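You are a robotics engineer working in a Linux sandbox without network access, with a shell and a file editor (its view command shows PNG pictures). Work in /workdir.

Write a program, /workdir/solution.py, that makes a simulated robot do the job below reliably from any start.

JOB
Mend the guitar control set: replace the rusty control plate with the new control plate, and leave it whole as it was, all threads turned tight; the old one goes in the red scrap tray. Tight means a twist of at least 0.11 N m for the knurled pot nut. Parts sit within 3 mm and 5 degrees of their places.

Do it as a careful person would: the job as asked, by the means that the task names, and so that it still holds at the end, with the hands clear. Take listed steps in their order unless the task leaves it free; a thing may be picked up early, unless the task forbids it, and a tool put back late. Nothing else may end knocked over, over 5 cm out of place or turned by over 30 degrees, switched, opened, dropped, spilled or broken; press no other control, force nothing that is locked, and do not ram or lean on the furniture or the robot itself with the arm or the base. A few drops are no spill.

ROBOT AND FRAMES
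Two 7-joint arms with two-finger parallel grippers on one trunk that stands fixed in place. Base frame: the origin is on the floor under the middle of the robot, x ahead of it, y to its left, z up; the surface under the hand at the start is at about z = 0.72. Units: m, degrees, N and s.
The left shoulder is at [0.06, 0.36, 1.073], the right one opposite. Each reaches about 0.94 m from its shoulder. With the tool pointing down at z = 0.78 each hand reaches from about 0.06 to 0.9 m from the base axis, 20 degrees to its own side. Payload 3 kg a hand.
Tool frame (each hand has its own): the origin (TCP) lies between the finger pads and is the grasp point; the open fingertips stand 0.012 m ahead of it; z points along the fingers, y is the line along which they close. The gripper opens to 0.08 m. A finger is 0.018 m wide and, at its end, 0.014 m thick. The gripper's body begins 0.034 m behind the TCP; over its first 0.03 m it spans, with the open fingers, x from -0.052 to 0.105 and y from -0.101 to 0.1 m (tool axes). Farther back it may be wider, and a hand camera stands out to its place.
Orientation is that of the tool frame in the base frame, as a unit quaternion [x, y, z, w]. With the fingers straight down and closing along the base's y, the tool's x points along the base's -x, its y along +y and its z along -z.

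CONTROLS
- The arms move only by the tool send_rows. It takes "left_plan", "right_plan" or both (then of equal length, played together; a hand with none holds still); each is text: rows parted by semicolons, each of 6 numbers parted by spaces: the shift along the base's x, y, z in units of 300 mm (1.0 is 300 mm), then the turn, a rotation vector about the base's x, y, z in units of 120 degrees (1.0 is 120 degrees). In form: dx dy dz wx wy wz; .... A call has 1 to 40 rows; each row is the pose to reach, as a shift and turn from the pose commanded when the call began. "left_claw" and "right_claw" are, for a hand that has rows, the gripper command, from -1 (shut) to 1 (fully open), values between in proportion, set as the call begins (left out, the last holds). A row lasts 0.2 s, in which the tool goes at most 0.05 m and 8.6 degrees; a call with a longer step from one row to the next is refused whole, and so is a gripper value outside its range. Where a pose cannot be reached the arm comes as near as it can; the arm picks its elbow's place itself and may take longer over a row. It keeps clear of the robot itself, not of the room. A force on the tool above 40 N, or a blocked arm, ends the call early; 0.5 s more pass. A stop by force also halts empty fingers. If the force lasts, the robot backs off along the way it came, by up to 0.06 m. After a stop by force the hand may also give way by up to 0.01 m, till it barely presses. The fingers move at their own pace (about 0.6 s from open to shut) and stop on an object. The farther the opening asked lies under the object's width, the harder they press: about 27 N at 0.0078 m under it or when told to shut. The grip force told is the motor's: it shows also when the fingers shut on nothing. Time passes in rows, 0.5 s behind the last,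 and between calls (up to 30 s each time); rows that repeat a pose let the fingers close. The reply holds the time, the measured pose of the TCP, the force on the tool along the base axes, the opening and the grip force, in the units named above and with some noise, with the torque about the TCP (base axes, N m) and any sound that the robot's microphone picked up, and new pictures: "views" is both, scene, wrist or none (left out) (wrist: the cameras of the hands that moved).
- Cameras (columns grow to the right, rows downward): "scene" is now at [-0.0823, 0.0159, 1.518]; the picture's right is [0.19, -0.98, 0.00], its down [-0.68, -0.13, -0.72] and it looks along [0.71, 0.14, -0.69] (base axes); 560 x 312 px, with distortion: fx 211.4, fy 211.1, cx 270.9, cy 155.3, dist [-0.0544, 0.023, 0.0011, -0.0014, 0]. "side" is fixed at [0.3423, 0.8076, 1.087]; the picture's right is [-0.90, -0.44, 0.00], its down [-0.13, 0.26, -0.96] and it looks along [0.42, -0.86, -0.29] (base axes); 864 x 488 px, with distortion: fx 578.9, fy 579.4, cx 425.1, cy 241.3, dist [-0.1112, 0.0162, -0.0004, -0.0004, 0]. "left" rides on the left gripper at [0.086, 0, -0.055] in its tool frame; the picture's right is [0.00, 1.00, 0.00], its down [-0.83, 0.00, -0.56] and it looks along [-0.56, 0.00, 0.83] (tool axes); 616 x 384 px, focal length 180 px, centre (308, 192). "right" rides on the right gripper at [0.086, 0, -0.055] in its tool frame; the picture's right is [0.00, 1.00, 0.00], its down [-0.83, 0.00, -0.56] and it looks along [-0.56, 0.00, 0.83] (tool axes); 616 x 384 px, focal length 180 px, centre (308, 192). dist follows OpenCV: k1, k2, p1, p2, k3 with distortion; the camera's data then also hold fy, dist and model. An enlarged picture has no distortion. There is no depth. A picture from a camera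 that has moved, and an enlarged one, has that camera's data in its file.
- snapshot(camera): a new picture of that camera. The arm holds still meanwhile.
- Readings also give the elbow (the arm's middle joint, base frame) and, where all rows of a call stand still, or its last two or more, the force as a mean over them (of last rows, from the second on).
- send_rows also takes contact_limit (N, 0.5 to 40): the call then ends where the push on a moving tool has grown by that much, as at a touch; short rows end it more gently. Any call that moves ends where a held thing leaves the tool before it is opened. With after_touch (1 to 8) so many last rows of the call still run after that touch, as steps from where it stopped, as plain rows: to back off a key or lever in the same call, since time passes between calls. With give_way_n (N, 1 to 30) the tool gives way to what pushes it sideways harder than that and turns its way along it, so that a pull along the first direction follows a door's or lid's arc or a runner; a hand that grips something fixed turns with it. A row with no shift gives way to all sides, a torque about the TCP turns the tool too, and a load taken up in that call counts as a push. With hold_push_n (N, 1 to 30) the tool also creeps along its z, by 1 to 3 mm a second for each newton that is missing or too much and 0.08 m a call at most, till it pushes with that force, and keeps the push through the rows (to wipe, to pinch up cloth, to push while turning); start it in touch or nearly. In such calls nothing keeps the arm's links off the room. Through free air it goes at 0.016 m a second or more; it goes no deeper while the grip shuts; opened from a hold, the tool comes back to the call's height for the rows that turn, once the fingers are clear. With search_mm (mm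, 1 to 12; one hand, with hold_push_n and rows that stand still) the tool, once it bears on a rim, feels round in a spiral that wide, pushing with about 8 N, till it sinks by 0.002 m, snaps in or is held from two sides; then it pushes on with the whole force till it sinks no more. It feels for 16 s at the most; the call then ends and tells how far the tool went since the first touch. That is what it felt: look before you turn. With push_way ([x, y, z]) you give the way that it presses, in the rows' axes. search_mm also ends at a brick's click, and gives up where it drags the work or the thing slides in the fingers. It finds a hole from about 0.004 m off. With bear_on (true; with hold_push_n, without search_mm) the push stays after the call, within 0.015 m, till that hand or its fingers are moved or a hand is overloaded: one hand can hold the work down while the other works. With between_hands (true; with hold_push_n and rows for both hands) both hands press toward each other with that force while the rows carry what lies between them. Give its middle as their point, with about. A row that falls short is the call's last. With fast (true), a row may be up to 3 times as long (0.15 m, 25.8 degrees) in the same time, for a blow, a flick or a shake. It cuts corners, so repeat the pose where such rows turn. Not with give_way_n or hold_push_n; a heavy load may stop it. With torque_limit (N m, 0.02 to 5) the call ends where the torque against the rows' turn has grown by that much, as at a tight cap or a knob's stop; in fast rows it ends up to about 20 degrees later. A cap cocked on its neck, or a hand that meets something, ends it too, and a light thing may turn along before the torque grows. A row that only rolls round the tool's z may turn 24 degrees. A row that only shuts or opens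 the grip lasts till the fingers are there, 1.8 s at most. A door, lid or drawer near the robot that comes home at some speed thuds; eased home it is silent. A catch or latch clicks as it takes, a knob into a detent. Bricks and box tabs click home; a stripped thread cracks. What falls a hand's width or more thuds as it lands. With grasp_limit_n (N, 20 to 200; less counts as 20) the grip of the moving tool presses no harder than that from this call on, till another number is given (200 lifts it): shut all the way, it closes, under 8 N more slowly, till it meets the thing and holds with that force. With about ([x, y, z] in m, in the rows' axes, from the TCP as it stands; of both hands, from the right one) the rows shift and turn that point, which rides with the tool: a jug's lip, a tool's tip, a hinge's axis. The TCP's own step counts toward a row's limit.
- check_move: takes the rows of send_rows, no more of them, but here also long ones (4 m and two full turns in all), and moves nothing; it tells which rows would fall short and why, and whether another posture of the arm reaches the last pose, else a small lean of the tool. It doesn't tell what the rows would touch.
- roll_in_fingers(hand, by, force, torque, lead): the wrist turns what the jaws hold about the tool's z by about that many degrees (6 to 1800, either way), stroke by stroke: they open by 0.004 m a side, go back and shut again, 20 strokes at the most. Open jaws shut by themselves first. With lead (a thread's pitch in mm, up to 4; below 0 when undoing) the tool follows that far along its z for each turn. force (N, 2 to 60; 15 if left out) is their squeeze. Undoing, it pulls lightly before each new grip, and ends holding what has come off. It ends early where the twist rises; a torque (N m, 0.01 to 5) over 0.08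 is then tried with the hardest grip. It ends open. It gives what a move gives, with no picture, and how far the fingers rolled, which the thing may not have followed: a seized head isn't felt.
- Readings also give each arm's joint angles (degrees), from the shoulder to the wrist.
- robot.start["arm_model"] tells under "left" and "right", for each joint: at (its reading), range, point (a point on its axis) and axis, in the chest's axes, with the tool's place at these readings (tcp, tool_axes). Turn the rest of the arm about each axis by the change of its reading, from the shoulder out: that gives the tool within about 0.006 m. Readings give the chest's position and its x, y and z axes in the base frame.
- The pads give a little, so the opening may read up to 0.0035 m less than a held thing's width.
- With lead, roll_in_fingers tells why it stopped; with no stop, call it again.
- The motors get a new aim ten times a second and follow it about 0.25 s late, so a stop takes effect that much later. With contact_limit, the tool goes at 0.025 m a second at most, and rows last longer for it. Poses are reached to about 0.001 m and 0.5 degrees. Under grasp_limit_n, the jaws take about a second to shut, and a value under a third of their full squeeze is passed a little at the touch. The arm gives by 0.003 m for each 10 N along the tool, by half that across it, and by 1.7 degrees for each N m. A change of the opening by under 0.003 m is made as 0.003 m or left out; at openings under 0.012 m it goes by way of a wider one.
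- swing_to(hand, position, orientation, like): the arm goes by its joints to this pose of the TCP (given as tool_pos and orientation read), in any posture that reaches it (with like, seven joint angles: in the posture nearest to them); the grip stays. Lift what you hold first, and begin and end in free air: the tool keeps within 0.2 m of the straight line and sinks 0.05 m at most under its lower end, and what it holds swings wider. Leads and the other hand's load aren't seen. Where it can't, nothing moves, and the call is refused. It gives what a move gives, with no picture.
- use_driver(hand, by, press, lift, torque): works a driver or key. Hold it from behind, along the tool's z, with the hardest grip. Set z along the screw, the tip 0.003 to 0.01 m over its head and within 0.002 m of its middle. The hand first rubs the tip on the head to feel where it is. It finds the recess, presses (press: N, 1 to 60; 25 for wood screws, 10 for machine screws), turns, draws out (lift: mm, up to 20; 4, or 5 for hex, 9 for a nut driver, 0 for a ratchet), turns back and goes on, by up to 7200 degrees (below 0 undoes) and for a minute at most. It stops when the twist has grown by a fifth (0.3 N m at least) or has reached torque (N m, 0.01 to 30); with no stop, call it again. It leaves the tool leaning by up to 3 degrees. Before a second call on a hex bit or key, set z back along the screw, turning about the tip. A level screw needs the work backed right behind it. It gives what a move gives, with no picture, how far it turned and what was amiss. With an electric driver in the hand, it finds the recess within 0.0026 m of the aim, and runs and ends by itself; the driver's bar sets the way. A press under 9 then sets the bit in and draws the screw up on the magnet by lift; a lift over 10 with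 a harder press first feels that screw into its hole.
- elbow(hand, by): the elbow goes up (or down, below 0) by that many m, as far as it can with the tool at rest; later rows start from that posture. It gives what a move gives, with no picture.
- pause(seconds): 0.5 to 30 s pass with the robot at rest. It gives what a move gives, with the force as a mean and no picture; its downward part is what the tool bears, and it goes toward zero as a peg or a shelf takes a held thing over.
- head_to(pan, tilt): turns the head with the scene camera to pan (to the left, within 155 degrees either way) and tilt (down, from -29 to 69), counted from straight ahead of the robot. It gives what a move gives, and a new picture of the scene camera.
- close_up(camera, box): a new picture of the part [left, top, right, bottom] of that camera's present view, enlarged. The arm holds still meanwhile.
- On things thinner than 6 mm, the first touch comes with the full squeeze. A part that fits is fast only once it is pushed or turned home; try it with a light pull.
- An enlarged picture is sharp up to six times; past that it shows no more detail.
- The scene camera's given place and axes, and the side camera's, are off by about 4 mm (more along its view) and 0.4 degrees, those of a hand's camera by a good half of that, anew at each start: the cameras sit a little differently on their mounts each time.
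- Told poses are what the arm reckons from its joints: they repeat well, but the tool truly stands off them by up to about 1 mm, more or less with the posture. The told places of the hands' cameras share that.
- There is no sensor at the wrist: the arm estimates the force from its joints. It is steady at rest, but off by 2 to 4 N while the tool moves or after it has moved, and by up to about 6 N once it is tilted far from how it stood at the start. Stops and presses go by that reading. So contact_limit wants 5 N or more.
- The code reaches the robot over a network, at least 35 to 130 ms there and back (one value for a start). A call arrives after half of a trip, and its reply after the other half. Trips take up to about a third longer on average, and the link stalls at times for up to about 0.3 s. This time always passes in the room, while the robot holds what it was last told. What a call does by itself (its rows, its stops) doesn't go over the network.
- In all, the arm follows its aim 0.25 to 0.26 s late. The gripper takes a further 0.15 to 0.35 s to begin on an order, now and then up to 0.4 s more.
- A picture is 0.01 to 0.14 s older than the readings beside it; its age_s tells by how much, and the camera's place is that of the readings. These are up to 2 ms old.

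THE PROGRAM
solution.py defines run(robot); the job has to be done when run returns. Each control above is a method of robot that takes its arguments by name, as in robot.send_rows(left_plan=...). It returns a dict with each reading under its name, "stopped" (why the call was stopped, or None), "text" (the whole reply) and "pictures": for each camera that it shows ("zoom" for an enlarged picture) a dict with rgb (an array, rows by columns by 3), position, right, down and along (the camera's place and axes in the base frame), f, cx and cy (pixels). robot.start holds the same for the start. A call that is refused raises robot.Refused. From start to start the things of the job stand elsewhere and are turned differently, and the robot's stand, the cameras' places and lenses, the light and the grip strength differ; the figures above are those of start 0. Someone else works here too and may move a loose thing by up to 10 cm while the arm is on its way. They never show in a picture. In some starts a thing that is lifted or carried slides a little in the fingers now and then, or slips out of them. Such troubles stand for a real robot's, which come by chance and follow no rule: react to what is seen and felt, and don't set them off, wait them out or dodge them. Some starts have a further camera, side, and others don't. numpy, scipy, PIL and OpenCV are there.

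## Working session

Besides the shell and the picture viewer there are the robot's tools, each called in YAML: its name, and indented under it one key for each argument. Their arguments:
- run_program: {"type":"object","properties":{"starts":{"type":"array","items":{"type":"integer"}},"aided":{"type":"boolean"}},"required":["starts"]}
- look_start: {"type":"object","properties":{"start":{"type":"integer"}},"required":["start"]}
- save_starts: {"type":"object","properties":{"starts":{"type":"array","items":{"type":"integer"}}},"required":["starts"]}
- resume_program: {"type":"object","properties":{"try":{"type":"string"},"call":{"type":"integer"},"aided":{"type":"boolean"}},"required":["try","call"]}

Start 0 reads:
t: 0.0
left_tool_pos: [0.4758, 0.3466, 1.0672]
left_orientation: [-0.002, 1.0, 0.0, 0.0]
left_force: [0.0, 0.0, 0.0]
left_moment: [0.0, 0.0, 0.0]
left_width: 0.08
left_grip_force: 0.1
left_joint angles: [1.5, -22.6, 0.3, 142.9, 0.1, 59.7, 1.9]
left_elbow: [0.015, 0.361, 1.396]
right_tool_pos: [0.5139, -0.1851, 1.0013]
right_orientation: [0.0, 1.0, 0.0, 0.0]
right_force: [0.0, 0.0, 0.0]
right_moment: [0.0, 0.0, 0.0]
right_width: 0.08
right_grip_force: 0.0
right_joint angles: [15.9, -5.3, 5.2, 135.8, 0.6, 49.4, 20.6]
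right_elbow: [0.1091, -0.338, 1.395]
chest position: [-0.0001, -0.0, 1.073]
chest axes: [[1.0, -0.0002, 0.0], [0.0002, 1.0, 0.0], [0.0, 0.0, 1.0]]
head pan, tilt: [11.0, 43.7]
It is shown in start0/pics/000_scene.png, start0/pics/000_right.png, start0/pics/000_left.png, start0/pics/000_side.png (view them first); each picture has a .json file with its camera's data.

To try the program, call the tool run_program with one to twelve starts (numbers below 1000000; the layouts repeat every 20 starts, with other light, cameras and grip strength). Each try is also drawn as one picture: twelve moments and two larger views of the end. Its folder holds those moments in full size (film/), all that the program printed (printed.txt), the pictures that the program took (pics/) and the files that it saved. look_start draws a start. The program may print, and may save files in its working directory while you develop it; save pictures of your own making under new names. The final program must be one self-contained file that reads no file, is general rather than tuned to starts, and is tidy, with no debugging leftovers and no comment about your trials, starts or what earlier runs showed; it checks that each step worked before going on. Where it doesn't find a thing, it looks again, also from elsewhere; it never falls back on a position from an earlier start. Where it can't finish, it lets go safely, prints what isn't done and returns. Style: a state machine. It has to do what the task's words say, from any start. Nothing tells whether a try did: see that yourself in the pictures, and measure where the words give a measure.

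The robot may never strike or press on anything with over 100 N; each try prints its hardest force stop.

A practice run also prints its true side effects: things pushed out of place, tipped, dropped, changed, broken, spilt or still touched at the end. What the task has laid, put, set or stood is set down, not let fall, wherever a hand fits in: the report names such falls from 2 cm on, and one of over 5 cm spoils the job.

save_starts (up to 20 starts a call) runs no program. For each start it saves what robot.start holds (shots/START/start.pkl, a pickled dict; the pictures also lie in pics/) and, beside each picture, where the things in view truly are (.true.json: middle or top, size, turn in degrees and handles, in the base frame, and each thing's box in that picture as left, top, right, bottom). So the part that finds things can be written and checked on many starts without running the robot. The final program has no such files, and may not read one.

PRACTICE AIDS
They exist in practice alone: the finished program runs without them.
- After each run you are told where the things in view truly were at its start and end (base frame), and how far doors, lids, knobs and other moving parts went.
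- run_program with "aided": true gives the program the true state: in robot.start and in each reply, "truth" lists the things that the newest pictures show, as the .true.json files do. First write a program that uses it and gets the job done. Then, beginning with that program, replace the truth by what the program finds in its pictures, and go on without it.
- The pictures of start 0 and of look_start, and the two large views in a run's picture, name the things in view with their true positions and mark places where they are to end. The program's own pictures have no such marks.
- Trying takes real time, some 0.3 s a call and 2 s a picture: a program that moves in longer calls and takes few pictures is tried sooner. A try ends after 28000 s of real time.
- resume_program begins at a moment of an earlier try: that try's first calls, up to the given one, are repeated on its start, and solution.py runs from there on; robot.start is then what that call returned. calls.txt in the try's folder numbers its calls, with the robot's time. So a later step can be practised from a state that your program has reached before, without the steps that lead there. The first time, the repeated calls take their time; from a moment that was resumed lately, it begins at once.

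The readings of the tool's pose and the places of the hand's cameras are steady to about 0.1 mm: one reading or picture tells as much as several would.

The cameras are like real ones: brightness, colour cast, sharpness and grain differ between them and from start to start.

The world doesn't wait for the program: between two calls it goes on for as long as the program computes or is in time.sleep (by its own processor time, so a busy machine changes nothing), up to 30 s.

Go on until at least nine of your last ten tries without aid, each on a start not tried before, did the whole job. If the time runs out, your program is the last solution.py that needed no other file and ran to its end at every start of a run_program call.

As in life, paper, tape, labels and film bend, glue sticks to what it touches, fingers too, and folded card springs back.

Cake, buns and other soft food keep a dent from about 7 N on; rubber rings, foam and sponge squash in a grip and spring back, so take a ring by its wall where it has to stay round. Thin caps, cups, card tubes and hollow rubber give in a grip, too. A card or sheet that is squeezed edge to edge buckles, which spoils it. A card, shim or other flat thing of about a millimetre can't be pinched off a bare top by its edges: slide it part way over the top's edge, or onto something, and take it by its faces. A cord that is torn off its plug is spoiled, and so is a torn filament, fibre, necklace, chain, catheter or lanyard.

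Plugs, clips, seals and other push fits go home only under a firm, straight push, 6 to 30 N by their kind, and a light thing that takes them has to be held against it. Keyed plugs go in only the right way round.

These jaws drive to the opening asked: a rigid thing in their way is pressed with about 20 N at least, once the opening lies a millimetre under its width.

```bash
cd /workdir; ls -laR . | head -50; cat start0/pics/*.json; nproc; free -g; python3 -V
```

```text
.:
total 16
drwxr-xr-x  4 agent agent 4096 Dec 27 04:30 .
drwxr-xr-x 22 root  root  4096 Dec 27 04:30 ..
drwxr-xr-x  2 agent agent 4096 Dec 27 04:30 pics
drwxr-xr-x  3 agent agent 4096 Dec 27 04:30 start0

./pics:
total 8
drwxr-xr-x 2 agent agent 4096 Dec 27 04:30 .
drwxr-xr-x 4 agent agent 4096 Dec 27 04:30 ..

./start0:
total 12
drwxr-xr-x 3 agent agent 4096 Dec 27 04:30 .
drwxr-xr-x 4 agent agent 4096 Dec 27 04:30 ..
drwxr-xr-x 2 agent agent 4096 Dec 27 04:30 pics

./start0/pics:
total 1588
drwxr-xr-x 2 agent agent   4096 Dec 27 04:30 .
drwxr-xr-x 3 agent agent   4096 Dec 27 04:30 ..
-rw-r--r-- 1 agent agent    195 Jan  1  1970 000_left.json
-rw-r--r-- 1 agent agent 309655 Jan  1  1970 000_left.png
-rw-r--r-- 1 agent agent    196 Jan  1  1970 000_right.json
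-rw-r--r-- 1 agent agent 344468 Jan  1  1970 000_right.png
-rw-r--r-- 1 agent agent    274 Jan  1  1970 000_scene.json
-rw-r--r-- 1 agent agent 294322 Jan  1  1970 000_scene.png
-rw-r--r-- 1 agent agent    278 Jan  1  1970 000_side.json
-rw-r--r-- 1 agent agent 646322 Jan  1  1970 000_side.png
{"position": [0.3907, 0.3466, 1.1205], "right": [-0.0035, 1.0, -0.0003], "down": [0.8268, 0.0031, 0.5625], "along": [0.5625, 0.0018, -0.8268], "f": 179.6, "cx": 308.0, "cy": 192.0, "age_s": 0.09}{"position": [0.4268, -0.1855, 1.0558], "right": [-0.0006, 1.0, 0.0003], "down": [0.8267, 0.0004, 0.5627], "along": [0.5627, 0.0006, -0.8267], "f": 179.6, "cx": 308.0, "cy": 192.0, "age_s": 0.116}{"position": [-0.0823, 0.0159, 1.518], "right": [0.1909, -0.9816, 0.0], "down": [-0.6781, -0.1319, -0.723], "along": [0.7097, 0.138, -0.6908], "f": 211.4, "cx": 270.9, "cy": 155.3, "fy": 211.1, "dist": [-0.0544, 0.023, 0.0011, -0.0014, 0], "model": "radial", "age_s": 0.101}{"position": [0.3423, 0.8076, 1.087], "right": [-0.8986, -0.4389, 0.0], "down": [-0.1261, 0.2583, -0.9578], "along": [0.4203, -0.8606, -0.2874], "f": 578.9, "cx": 425.1, "cy": 241.3, "fy": 579.4, "dist": [-0.1112, 0.0162, -0.0004, -0.0004, 0], "model": "radial", "age_s": 0.094}2
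               total        used        free      shared  buff/cache   available
Mem:               3           0           3           0           0           3
Swap:              0           0           0
Python 3.13.15
```

View /workdir/start0/pics/000_scene.png

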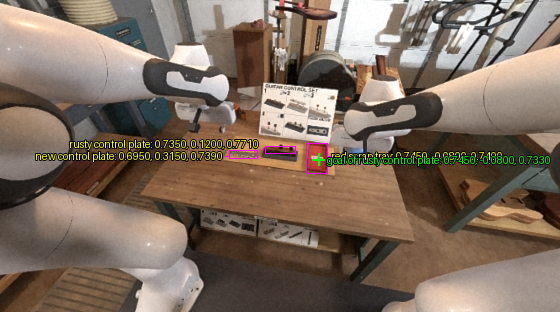

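View /workdir/start0/pics/000_right.png

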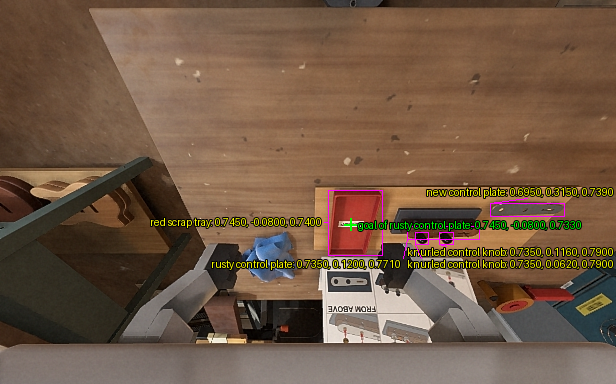

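View /workdir/start0/pics/000_left.png

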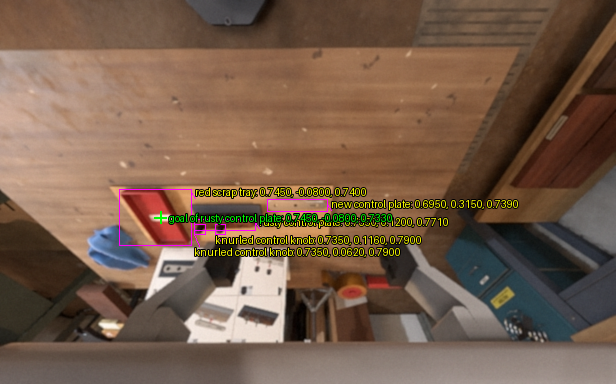

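View /workdir/start0/pics/000_side.png

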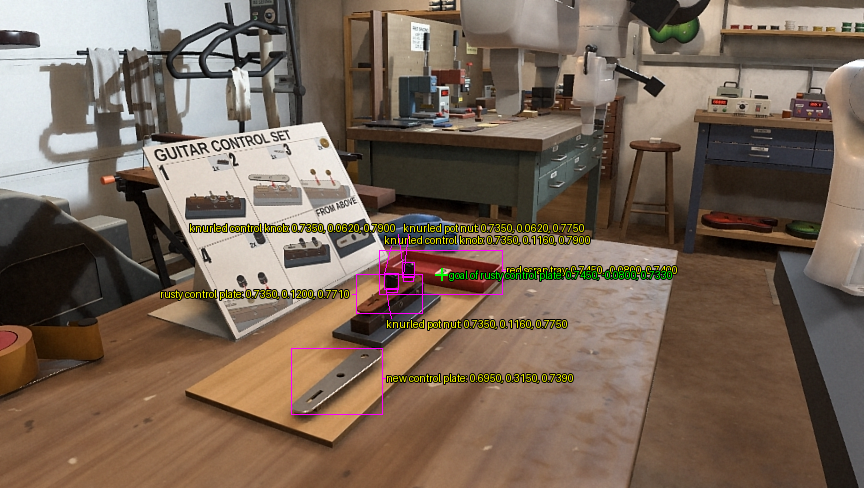

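save_starts:
  starts: [0,1,2,3,4,5,6,7,8,9,10,11,12,13,14,15,16,17,18,19]

```text
shots/0: start.pkl, pics/000_scene.true.json, pics/000_right.true.json, pics/000_left.true.json, pics/000_side.true.json
shots/1: start.pkl, pics/000_scene.true.json, pics/000_right.true.json, pics/000_left.true.json, pics/000_side.true.json
shots/2: start.pkl, pics/000_scene.true.json, pics/000_right.true.json, pics/000_left.true.json, pics/000_side.true.json
shots/3: start.pkl, pics/000_scene.true.json, pics/000_right.true.json, pics/000_left.true.json, pics/000_side.true.json
shots/4: start.pkl, pics/000_scene.true.json, pics/000_right.true.json, pics/000_left.true.json, pics/000_side.true.json
shots/5: start.pkl, pics/000_scene.true.json, pics/000_right.true.json, pics/000_left.true.json, pics/000_side.true.json
shots/6: start.pkl, pics/000_scene.true.json, pics/000_right.true.json, pics/000_left.true.json, pics/000_side.true.json
shots/7: start.pkl, pics/000_scene.true.json, pics/000_right.true.json, pics/000_left.true.json, pics/000_side.true.json
shots/8: start.pkl, pics/000_scene.true.json, pics/000_right.true.json, pics/000_left.true.json, pics/000_side.true.json
shots/9: start.pkl, pics/000_scene.true.json, pics/000_right.true.json, pics/000_left.true.json, pics/000_side.true.json
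shots/10: start.pkl, pics/000_scene.true.json, pics/000_right.true.json, pics/000_left.true.json, pics/000_side.true.json
shots/11: start.pkl, pics/000_scene.true.json, pics/000_right.true.json, pics/000_left.true.json, pics/000_side.true.json
shots/12: start.pkl, pics/000_scene.true.json, pics/000_right.true.json, pics/000_left.true.json, pics/000_side.true.json
shots/13: start.pkl, pics/000_scene.true.json, pics/000_right.true.json, pics/000_left.true.json, pics/000_side.true.json
shots/14: start.pkl, pics/000_scene.true.json, pics/000_right.true.json, pics/000_left.true.json, pics/000_side.true.json
shots/15: start.pkl, pics/000_scene.true.json, pics/000_right.true.json, pics/000_left.true.json, pics/000_side.true.json
shots/16: start.pkl, pics/000_scene.true.json, pics/000_right.true.json, pics/000_left.true.json, pics/000_side.true.json
shots/17: start.pkl, pics/000_scene.true.json, pics/000_right.true.json, pics/000_left.true.json, pics/000_side.true.json
shots/18: start.pkl, pics/000_scene.true.json, pics/000_right.true.json, pics/000_left.true.json, pics/000_side.true.json
shots/19: start.pkl, pics/000_scene.true.json, pics/000_right.true.json, pics/000_left.true.json, pics/000_side.true.json
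```

```bash
cd /workdir; cat > solution.py <<'E'
def run(robot):
    print({k:v for k,v in robot.start.items() if k!='pictures'})
    print([m for m in dir(robot) if not m.startswith('_')])
    r=robot.close_up(camera='side',box=[140,115,390,345])
    print(r['text'])
    r=robot.close_up(camera='side',box=[320,240,460,350])
    r=robot.close_up(camera='side',box=[280,335,400,425])
    r=robot.close_up(camera='scene',box=[250,75,345,145])
    r=robot.close_up(camera='scene',box=[220,130,335,180])
    r=robot.close_up(camera='right',box=[385,195,490,260])
    print({k:v for k,v in r.items() if k!='pictures'})
    print({k:{a:b for a,b in v.items() if a!='rgb'} for k,v in r['pictures'].items()})
E
```

```text
(no output)
```

run_program:
  starts: [0]
  aided: true

```text
start 0: the program ran to its end; ended at 1 s after 6 calls; force stops 0; side effects: none; picture: runs/002_start0/film.png
truly, at the start (base frame, m): new control plate middle [0.695, 0.315, 0.739], turned -90.0 degrees; knurled pot nut middle [0.735, 0.116, 0.775], turned -90.0 degrees; knurled control knob middle [0.735, 0.116, 0.79], turned -90.0 degrees; knurled pot nut middle [0.735, 0.062, 0.775], turned -90.0 degrees; knurled control knob middle [0.735, 0.062, 0.79], turned -90.0 degrees; rusty control plate middle [0.735, 0.12, 0.771], turned -90.0 degrees; scrap tray top [0.745, -0.08, 0.733], turned -90.0 degrees; red scrap tray middle [0.745, -0.08, 0.74], turned -90.0 degrees
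truly, at the end (base frame, m): new control plate middle [0.695, 0.315, 0.739], turned -90.0 degrees; knurled pot nut middle [0.735, 0.116, 0.775], turned -90.0 degrees; knurled control knob middle [0.735, 0.116, 0.79], turned -90.0 degrees; knurled pot nut middle [0.735, 0.062, 0.775], turned -90.0 degrees; knurled control knob middle [0.735, 0.062, 0.79], turned -90.0 degrees; rusty control plate middle [0.735, 0.12, 0.771], turned -90.0 degrees; scrap tray top [0.745, -0.08, 0.733], turned -90.0 degrees; red scrap tray middle [0.745, -0.08, 0.74], turned -90.0 degrees
 False, False, False, False, False, False], 'tcp': [0.4757, 0.3467, -0.0058], 'tool_axes': [[-1.0, -0.0029, -0.0001], [-0.0029, 1.0, -0.0001], [0.0001, -0.0001, -1.0]]}, 'right': {'at': [15.86, -5.27, 5.18, 135.83, 0.64, 49.42, 20.6], 'range': [[-164.0, 164.0], [-99.0, 99.0], [-164.0, 164.0], [6.0, 174.0], [-164.0, 164.0], [-33.0, 179.0], [-209.0, 119.0]], 'point': [[0.06, -0.36, 0.0], [0.06, -0.36, 0.0], [0.0321, -0.3679, 0.3147], [0.1087, -0.3384, 0.3222], [0.4316, -0.216, 0.1351], [0.4316, -0.216, 0.1351], [0.514, -0.185, 0.0281]], 'axis': [[0.0, 0.0, 1.0], [-0.2732, 0.962, 0.0], [-0.0884, -0.0251, 0.9958], [-0.3587, 0.9334, -0.0083], [0.7109, 0.2674, -0.6505], [-0.3519, 0.936, 0.0002], [0.0001, 0.0002, -1.0]], 'slides': [False, False, False, False, False, False, False], 'tcp': [0.514, -0.185, -0.0719], 'tool_axes': [[-1.0, -0.0001, -0.0001], [-0.0001, 1.0, 0.0002], [0.0001, 0.0002, -1.0]]}}}
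['Refused', 'start']
2.05 times; it has an f, cx and cy of its own
{'stopped': None, 'text': '5.87 times; it has an f, cx and cy of its own', '5.87 times; it has an f, cx and cy of its own': '', 'truth': [{'name': 'new control plate', 'centre': [0.695, 0.315, 0.739], 'size': [0.162, 0.038, 0.002], 'yaw': -90.0, 'tilt': 0, 'foot_top_z': [0.738, 0.74]}, {'name': 'knurled pot nut', 'centre': [0.735, 0.116, 0.775], 'size': [0.016, 0.016, 0.006], 'yaw': -90.0, 'tilt': 0, 'foot_top_z': [0.772, 0.778]}, {'name': 'knurled control knob', 'centre': [0.735, 0.116, 0.79], 'size': [0.02, 0.02, 0.02], 'yaw': -90.0, 'tilt': 0, 'foot_top_z': [0.78, 0.8]}, {'name': 'knurled pot nut', 'centre': [0.735, 0.062, 0.775], 'size': [0.016, 0.016, 0.006], 'yaw': -90.0, 'tilt': 0, 'foot_top_z': [0.772, 0.778]}, {'name': 'knurled control knob', 'centre': [0.735, 0.062, 0.79], 'size': [0.02, 0.02, 0.02], 'yaw': -90.0, 'tilt': 0, 'foot_top_z': [0.78, 0.8]}, {'name': 'rusty control plate', 'centre': [0.735, 0.12, 0.771], 'size': [0.162, 0.038, 0.002], 'yaw': -90.0, 'tilt': 0, 'foot_top_z': [0.77, 0.772]}, {'name': 'scrap tray', 'top': [0.745, -0.08, 0.733], 'size': [0.092, 0.192], 'yaw': -90.0}, {'name': 'red scrap tray', 'centre': [0.745, -0.08, 0.74], 'size': [0.1, 0.2, 0.022], 'yaw': -90.0, 'tilt': 0, 'foot_top_z': [0.729, 0.751]}]}
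{'zoom': {'position': array([ 0.4269, -0.1854,  1.0557]), 'right': array([-8.e-04,  1.e+00,  3.e-04]), 'down': array([8.268e-01, 6.000e-04, 5.625e-01]), 'along': array([ 5.625e-01,  7.000e-04, -8.268e-01]), 'f': 1053.9, 'cx': -451.7, 'cy': -16.3, 'age_s': 0.085}}
```

```bash
cd /workdir; ls -R runs; cat runs/002_start0/printed.txt | head -c 3000; echo; cat runs/002_start0/calls.txt; cat shots/0/pics/000_side.true.json
```

```text
runs:
002_start0

runs/002_start0:
calls.txt
film
film.png
pics
printed.txt
solution.py

runs/002_start0/film:
00_0s.png
01_0s.png
02_0s.png
03_0s.png
04_0s.png
05_0s.png
06_1s.png
07_1s.png
08_1s.png
09_1s.png
10_1s.png
11_1s.png

runs/002_start0/pics:
000_left.json
000_left.png
000_right.json
000_right.png
000_scene.json
000_scene.png
000_side.json
000_side.png
001_zoom.json
001_zoom.png
002_zoom.json
002_zoom.png
003_zoom.json
003_zoom.png
004_zoom.json
004_zoom.png
005_zoom.json
005_zoom.png
006_zoom.json
006_zoom.png
{'stopped': None, 'text': 't: 0.0\nleft_tool_pos: [0.4758, 0.3466, 1.0672]\nleft_orientation: [-0.002, 1.0, 0.0, 0.0]\nleft_force: [0.0, 0.0, 0.0]\nleft_moment: [0.0, 0.0, 0.0]\nleft_width: 0.08\nleft_grip_force: 0.1\nleft_joint angles: [1.5, -22.6, 0.3, 142.9, 0.1, 59.7, 1.9]\nleft_elbow: [0.015, 0.361, 1.396]\nright_tool_pos: [0.5139, -0.1851, 1.0013]\nright_orientation: [0.0, 1.0, 0.0, 0.0]\nright_force: [0.0, 0.0, 0.0]\nright_moment: [0.0, 0.0, 0.0]\nright_width: 0.08\nright_grip_force: 0.0\nright_joint angles: [15.9, -5.3, 5.2, 135.8, 0.6, 49.4, 20.6]\nright_elbow: [0.1091, -0.338, 1.395]\nchest position: [-0.0001, -0.0, 1.073]\nchest axes: [[1.0, -0.0002, 0.0], [0.0002, 1.0, 0.0], [0.0, 0.0, 1.0]]\nhead pan, tilt: [11.0, 43.7]', 't': 0.0, 'left_tool_pos': [0.4758, 0.3466, 1.0672], 'left_orientation': [-0.002, 1.0, 0.0,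 0.0], 'left_force': [0.0, 0.0, 0.0], 'left_moment': [0.0, 0.0, 0.0], 'left_width': 0.08, 'left_grip_force': 0.1, 'left_joint angles': [1.5, -22.6, 0.3, 142.9, 0.1, 59.7, 1.9], 'left_elbow': [0.015, 0.361, 1.396], 'right_tool_pos': [0.5139, -0.1851, 1.0013], 'right_orientation': [0.0, 1.0, 0.0, 0.0], 'right_force': [0.0, 0.0, 0.0], 'right_moment': [0.0, 0.0, 0.0], 'right_width': 0.08, 'right_grip_force': 0.0, 'right_joint angles': [15.9, -5.3, 5.2, 135.8, 0.6, 49.4, 20.6], 'right_elbow': [0.1091, -0.338, 1.395], 'chest position': [-0.0001, -0.0, 1.073], 'chest axes': [[1.0, -0.0002, 0.0], [0.0002, 1.0, 0.0], [0.0, 0.0, 1.0]], 'head pan, tilt': [11.0, 43.7], 'truth': [{'name': 'new control plate', 'centre': [0.695, 0.315, 0.739], 'size': [0.162, 0.038, 0.002], 'yaw': -90.0, 'tilt': 0, 'foot_top_z': [0.738, 0.74]}, {'name': 'knurled pot nut', 'centre': [0.735, 0.116, 0.775], 'size': [0.016, 0.016, 0.006], 'yaw': -90.0, 'tilt': 0, 'foot_top_z': [0.772, 0.778]}, {'name': 'knurled control knob', 'centre': [0.735, 0.116, 0.79], 'size': [0.02, 0.02, 0.02], 'yaw': -90.0, 'tilt': 0, 'foot_top_z': [0.78, 0.8]}, {'name': 'knurled pot nut', 'centre': [0.735, 0.062, 0.775], 'size': [0.016, 0.016, 0.006], 'yaw': -90.0, 'tilt': 0, 'foot_top_z': [0.772, 0.778]}, {'name': 'knurled control knob', 'centre': [0.735, 0.062, 0.79], 'size': [0.02, 0.02, 0.02], 'yaw': -90.0, 'tilt': 0, 'foot_top_z': [0.78, 0.8]}, {'name': 'rusty control plate', 'centre': [0.735, 0.12, 0.771], 'size': [0.162, 0.038, 0.002], 'yaw': -90.0, 'tilt': 0, 'foot_top_z': [0.77, 0.772]}, {'name': 'scrap tray', 'top': [0.745, -0.08, 0.733], 'size': [0.092, 0.192], 'yaw': -90.0}, {'name': 'red scrap tray', 'centre': [0.745, -0.08, 0.74], 'size': [0.1, 0.2, 0.022], 'yaw': -90.0, 'tilt': 0, 'foot_top_z': [0.729, 0.751]}], 'arm_model':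 {'left': {'at': [1.55, -22.61, 0.27, 142.86, 0.12, 59.74, 1.9], 'range': [[-164.0, 164.0], [-99.0, 99.0], [-164.0, 164.0], [6.0, 174.0], [-164.0, 164.0], [-33.0, 179.0], [-209.0, 119.0]], 'point': [[0.06, 0.36, 0.0], [0.06, 0.36, 0.0], [-0.0614, 0.3633, 0.2917], [0.0147, 0.3608, 0.3234], [0.3878, 0.3494, 0.2012], [0.3878, 0.3494, 0.2012], [0.4757, 0.3
1 0.1 s close_up
2 0.3 s close_up
3 0.4 s close_up
4 0.5 s close_up
5 0.6 s close_up
6 0.8 s close_up
{"time_s": 0.0, "things": [{"name": "new control plate", "centre": [0.695, 0.315, 0.739], "size": [0.162, 0.038, 0.002], "yaw": -90.0, "tilt": 0, "foot_top_z": [0.738, 0.74], "box": [291, 348, 382, 414]}, {"name": "knurled pot nut", "centre": [0.735, 0.116, 0.775], "size": [0.016, 0.016, 0.006], "yaw": -90.0, "tilt": 0, "foot_top_z": [0.772, 0.778], "box": [386, 288, 397, 292]}, {"name": "knurled control knob", "centre": [0.735, 0.116, 0.79], "size": [0.02, 0.02, 0.02], "yaw": -90.0, "tilt": 0, "foot_top_z": [0.78, 0.8], "box": [384, 273, 398, 289]}, {"name": "knurled pot nut", "centre": [0.735, 0.062, 0.775], "size": [0.016, 0.016, 0.006], "yaw": -90.0, "tilt": 0, "foot_top_z": [0.772, 0.778], "box": [403, 276, 413, 281]}, {"name": "knurled control knob", "centre": [0.735, 0.062, 0.79], "size": [0.02, 0.02, 0.02], "yaw": -90.0, "tilt": 0, "foot_top_z": [0.78, 0.8], "box": [402, 262, 414, 277]}, {"name": "rusty control plate", "centre": [0.735, 0.12, 0.771], "size": [0.162, 0.038, 0.002], "yaw": -90.0, "tilt": 0, "foot_top_z": [0.77, 0.772], "box": [356, 274, 422, 313]}, {"name": "scrap tray", "top": [0.745, -0.08, 0.733], "size": [0.092, 0.192], "yaw": -90.0}, {"name": "red scrap tray", "centre": [0.745, -0.08, 0.74], "size": [0.1, 0.2, 0.022], "yaw": -90.0, "tilt": 0, "foot_top_z": [0.729, 0.751], "box": [379, 250, 502,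 294]}]}
```

View /workdir/runs/002_start0/pics/001_zoom.png

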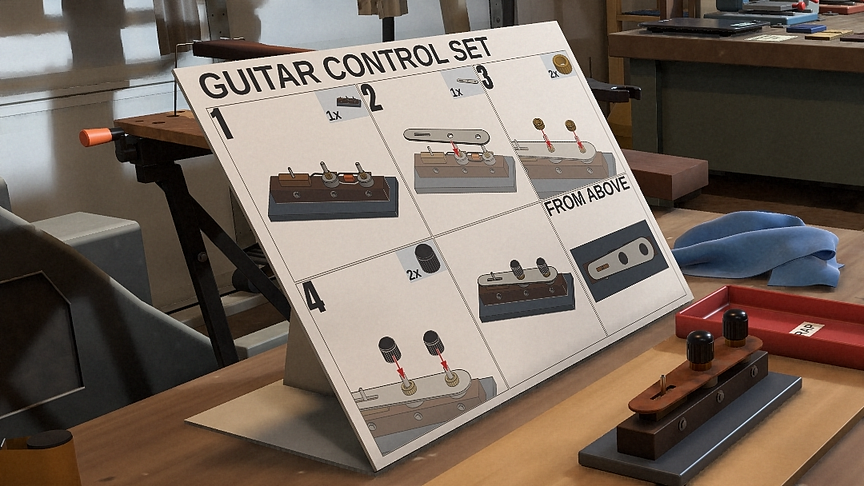

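View /workdir/runs/002_start0/pics/002_zoom.png

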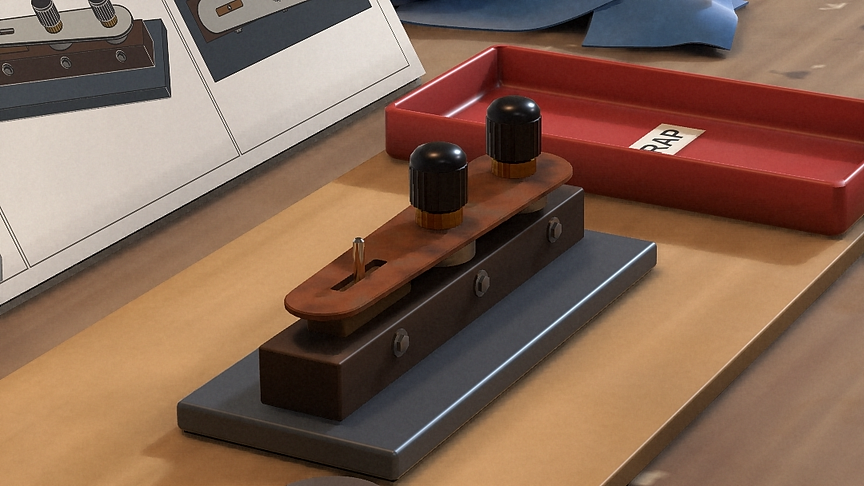

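View /workdir/runs/002_start0/pics/003_zoom.png

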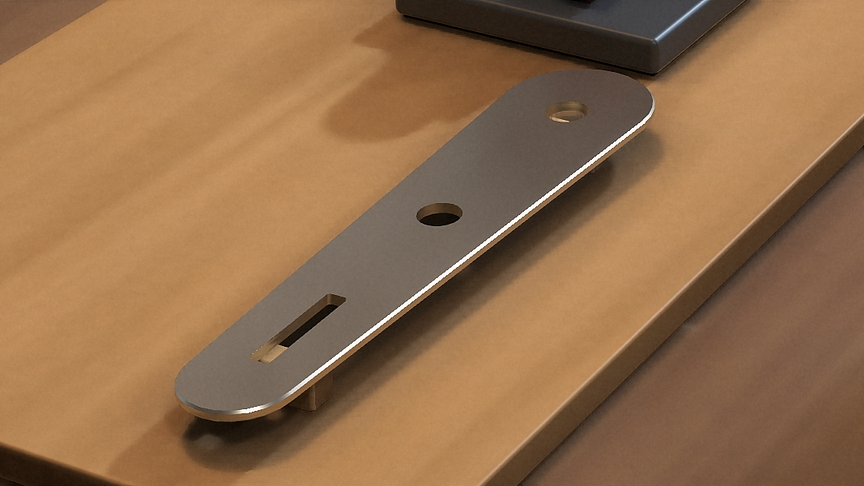

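View /workdir/runs/002_start0/pics/004_zoom.png

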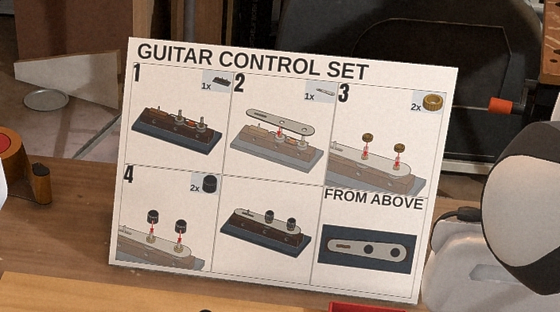

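View /workdir/runs/002_start0/pics/006_zoom.png

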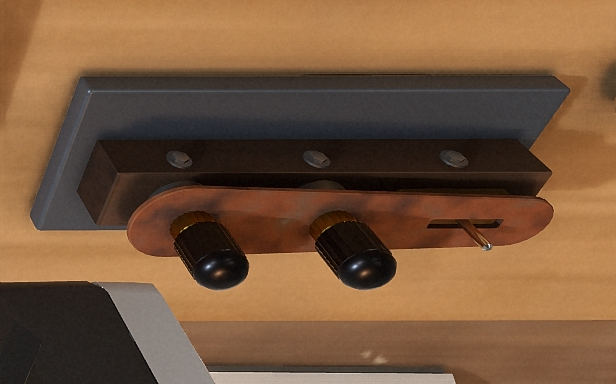

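```bash
cd /workdir; cat > /tmp/a.py <<'E'
import json,glob,pickle,numpy as np
for s in range(20):
    th={}
    for f in sorted(glob.glob(f'shots/{s}/pics/*.true.json')):
        for t in json.load(open(f))['things']:
            c=t.get('centre',t.get('top'))
            th[(t['name'],tuple(c))]=t
    st=pickle.load(open(f'shots/{s}/start.pkl','rb'))
    print('---',s,list(st['pictures']),st['left_tool_pos'],st['right_tool_pos'],st['head pan, tilt'],st['chest position'], {k:(v['rgb'].shape[:2],v['f']) for k,v in st['pictures'].items()})
    for k,t in sorted(th.items()):
        print('   ',k,t['size'],t['yaw'],t.get('foot_top_z'))
E
python3 /tmp/a.py
cat > /tmp/m.py <<'E'
from PIL import Image
import sys
for cam,w,h,n in (('scene',560,312,3),('side',576,325,3)):
  for part in range(2):
    im=Image.new('RGB',(w*n,h*4))
    for i,s in enumerate(range(part*10,part*10+10)):
        try: a=Image.open(f'shots/{s}/pics/000_{cam}.png').convert('RGB').resize((w,h))
        except Exception as e: continue
        im.paste(a,((i%n)*w,(i//n)*h))
    im.save(f'/tmp/m_{cam}{part}.png')
E
python3 /tmp/m.py
```

```text
--- 0 ['scene', 'right', 'left', 'side'] [0.4758, 0.3466, 1.0672] [0.5139, -0.1851, 1.0013] [11.0, 43.7] [-0.0001, -0.0, 1.073] {'scene': ((312, 560), 211.4), 'right': ((384, 616), 179.6), 'left': ((384, 616), 179.6), 'side': ((488, 864), 578.9)}
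    ('knurled control knob', (0.735, 0.062, 0.79)) [0.02, 0.02, 0.02] -90.0 [0.78, 0.8]
    ('knurled control knob', (0.735, 0.116, 0.79)) [0.02, 0.02, 0.02] -90.0 [0.78, 0.8]
    ('knurled pot nut', (0.735, 0.062, 0.775)) [0.016, 0.016, 0.006] -90.0 [0.772, 0.778]
    ('knurled pot nut', (0.735, 0.116, 0.775)) [0.016, 0.016, 0.006] -90.0 [0.772, 0.778]
    ('new control plate', (0.695, 0.315, 0.739)) [0.162, 0.038, 0.002] -90.0 [0.738, 0.74]
    ('red scrap tray', (0.745, -0.08, 0.74)) [0.1, 0.2, 0.022] -90.0 [0.729, 0.751]
    ('rusty control plate', (0.735, 0.12, 0.771)) [0.162, 0.038, 0.002] -90.0 [0.77, 0.772]
    ('scrap tray', (0.745, -0.08, 0.733)) [0.092, 0.192] -90.0 None
--- 1 ['scene', 'right', 'left', 'side'] [0.5385, 0.1892, 1.022] [0.4547, -0.3077, 0.9961] [-5.6, 45.0] [0.0, 0.0001, 1.073] {'scene': ((312, 560), 223.5), 'right': ((384, 616), 179.6), 'left': ((384, 616), 179.6), 'side': ((488, 864), 612.0)}
    ('harness holder', (0.685, -0.08, 0.761)) [0.19, 0.08, 0.064] -90.0 [0.729, 0.793]
    ('knurled control knob', (0.685, -0.138, 0.79)) [0.02, 0.02, 0.02] -90.0 [0.78, 0.8]
    ('knurled control knob', (0.685, -0.084, 0.79)) [0.02, 0.02, 0.02] -90.0 [0.78, 0.8]
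    ('knurled pot nut', (0.685, -0.138, 0.775)) [0.016, 0.016, 0.006] -90.0 [0.772, 0.778]
    ('knurled pot nut', (0.685, -0.084, 0.775)) [0.016, 0.016, 0.006] -90.0 [0.772, 0.778]
    ('new control plate', (0.645, 0.115, 0.739)) [0.162, 0.038, 0.002] -90.0 [0.738, 0.74]
    ('red scrap tray', (0.695, -0.28, 0.74)) [0.1, 0.2, 0.022] -90.0 [0.729, 0.751]
    ('repair parts board', (0.695, -0.08, 0.729)) [0.58, 0.21, 0.018] -90.0 [0.72, 0.738]
    ('rusty control plate', (0.685, -0.08, 0.771)) [0.162, 0.038, 0.002] -90.0 [0.77, 0.772]
    ('scrap tray', (0.695, -0.28, 0.733)) [0.092, 0.192] -90.0 None
--- 2 ['scene', 'right', 'left', 'side'] [0.6472, 0.1769, 1.0102] [0.6128, -0.3127, 1.0448] [-8.5, 50.8] [-0.0, 0.0001, 1.0729] {'scene': ((312, 560), 246.6), 'right': ((384, 616), 179.6), 'left': ((384, 616), 179.6), 'side': ((488, 864), 612.0)}Traceback (most recent call last):
  File "/tmp/a.py", line 11, in <module>
    print('   ',k,t['size'],t['yaw'],t.get('foot_top_z'))
                  ~^^^^^^^^
KeyError: 'size'
```

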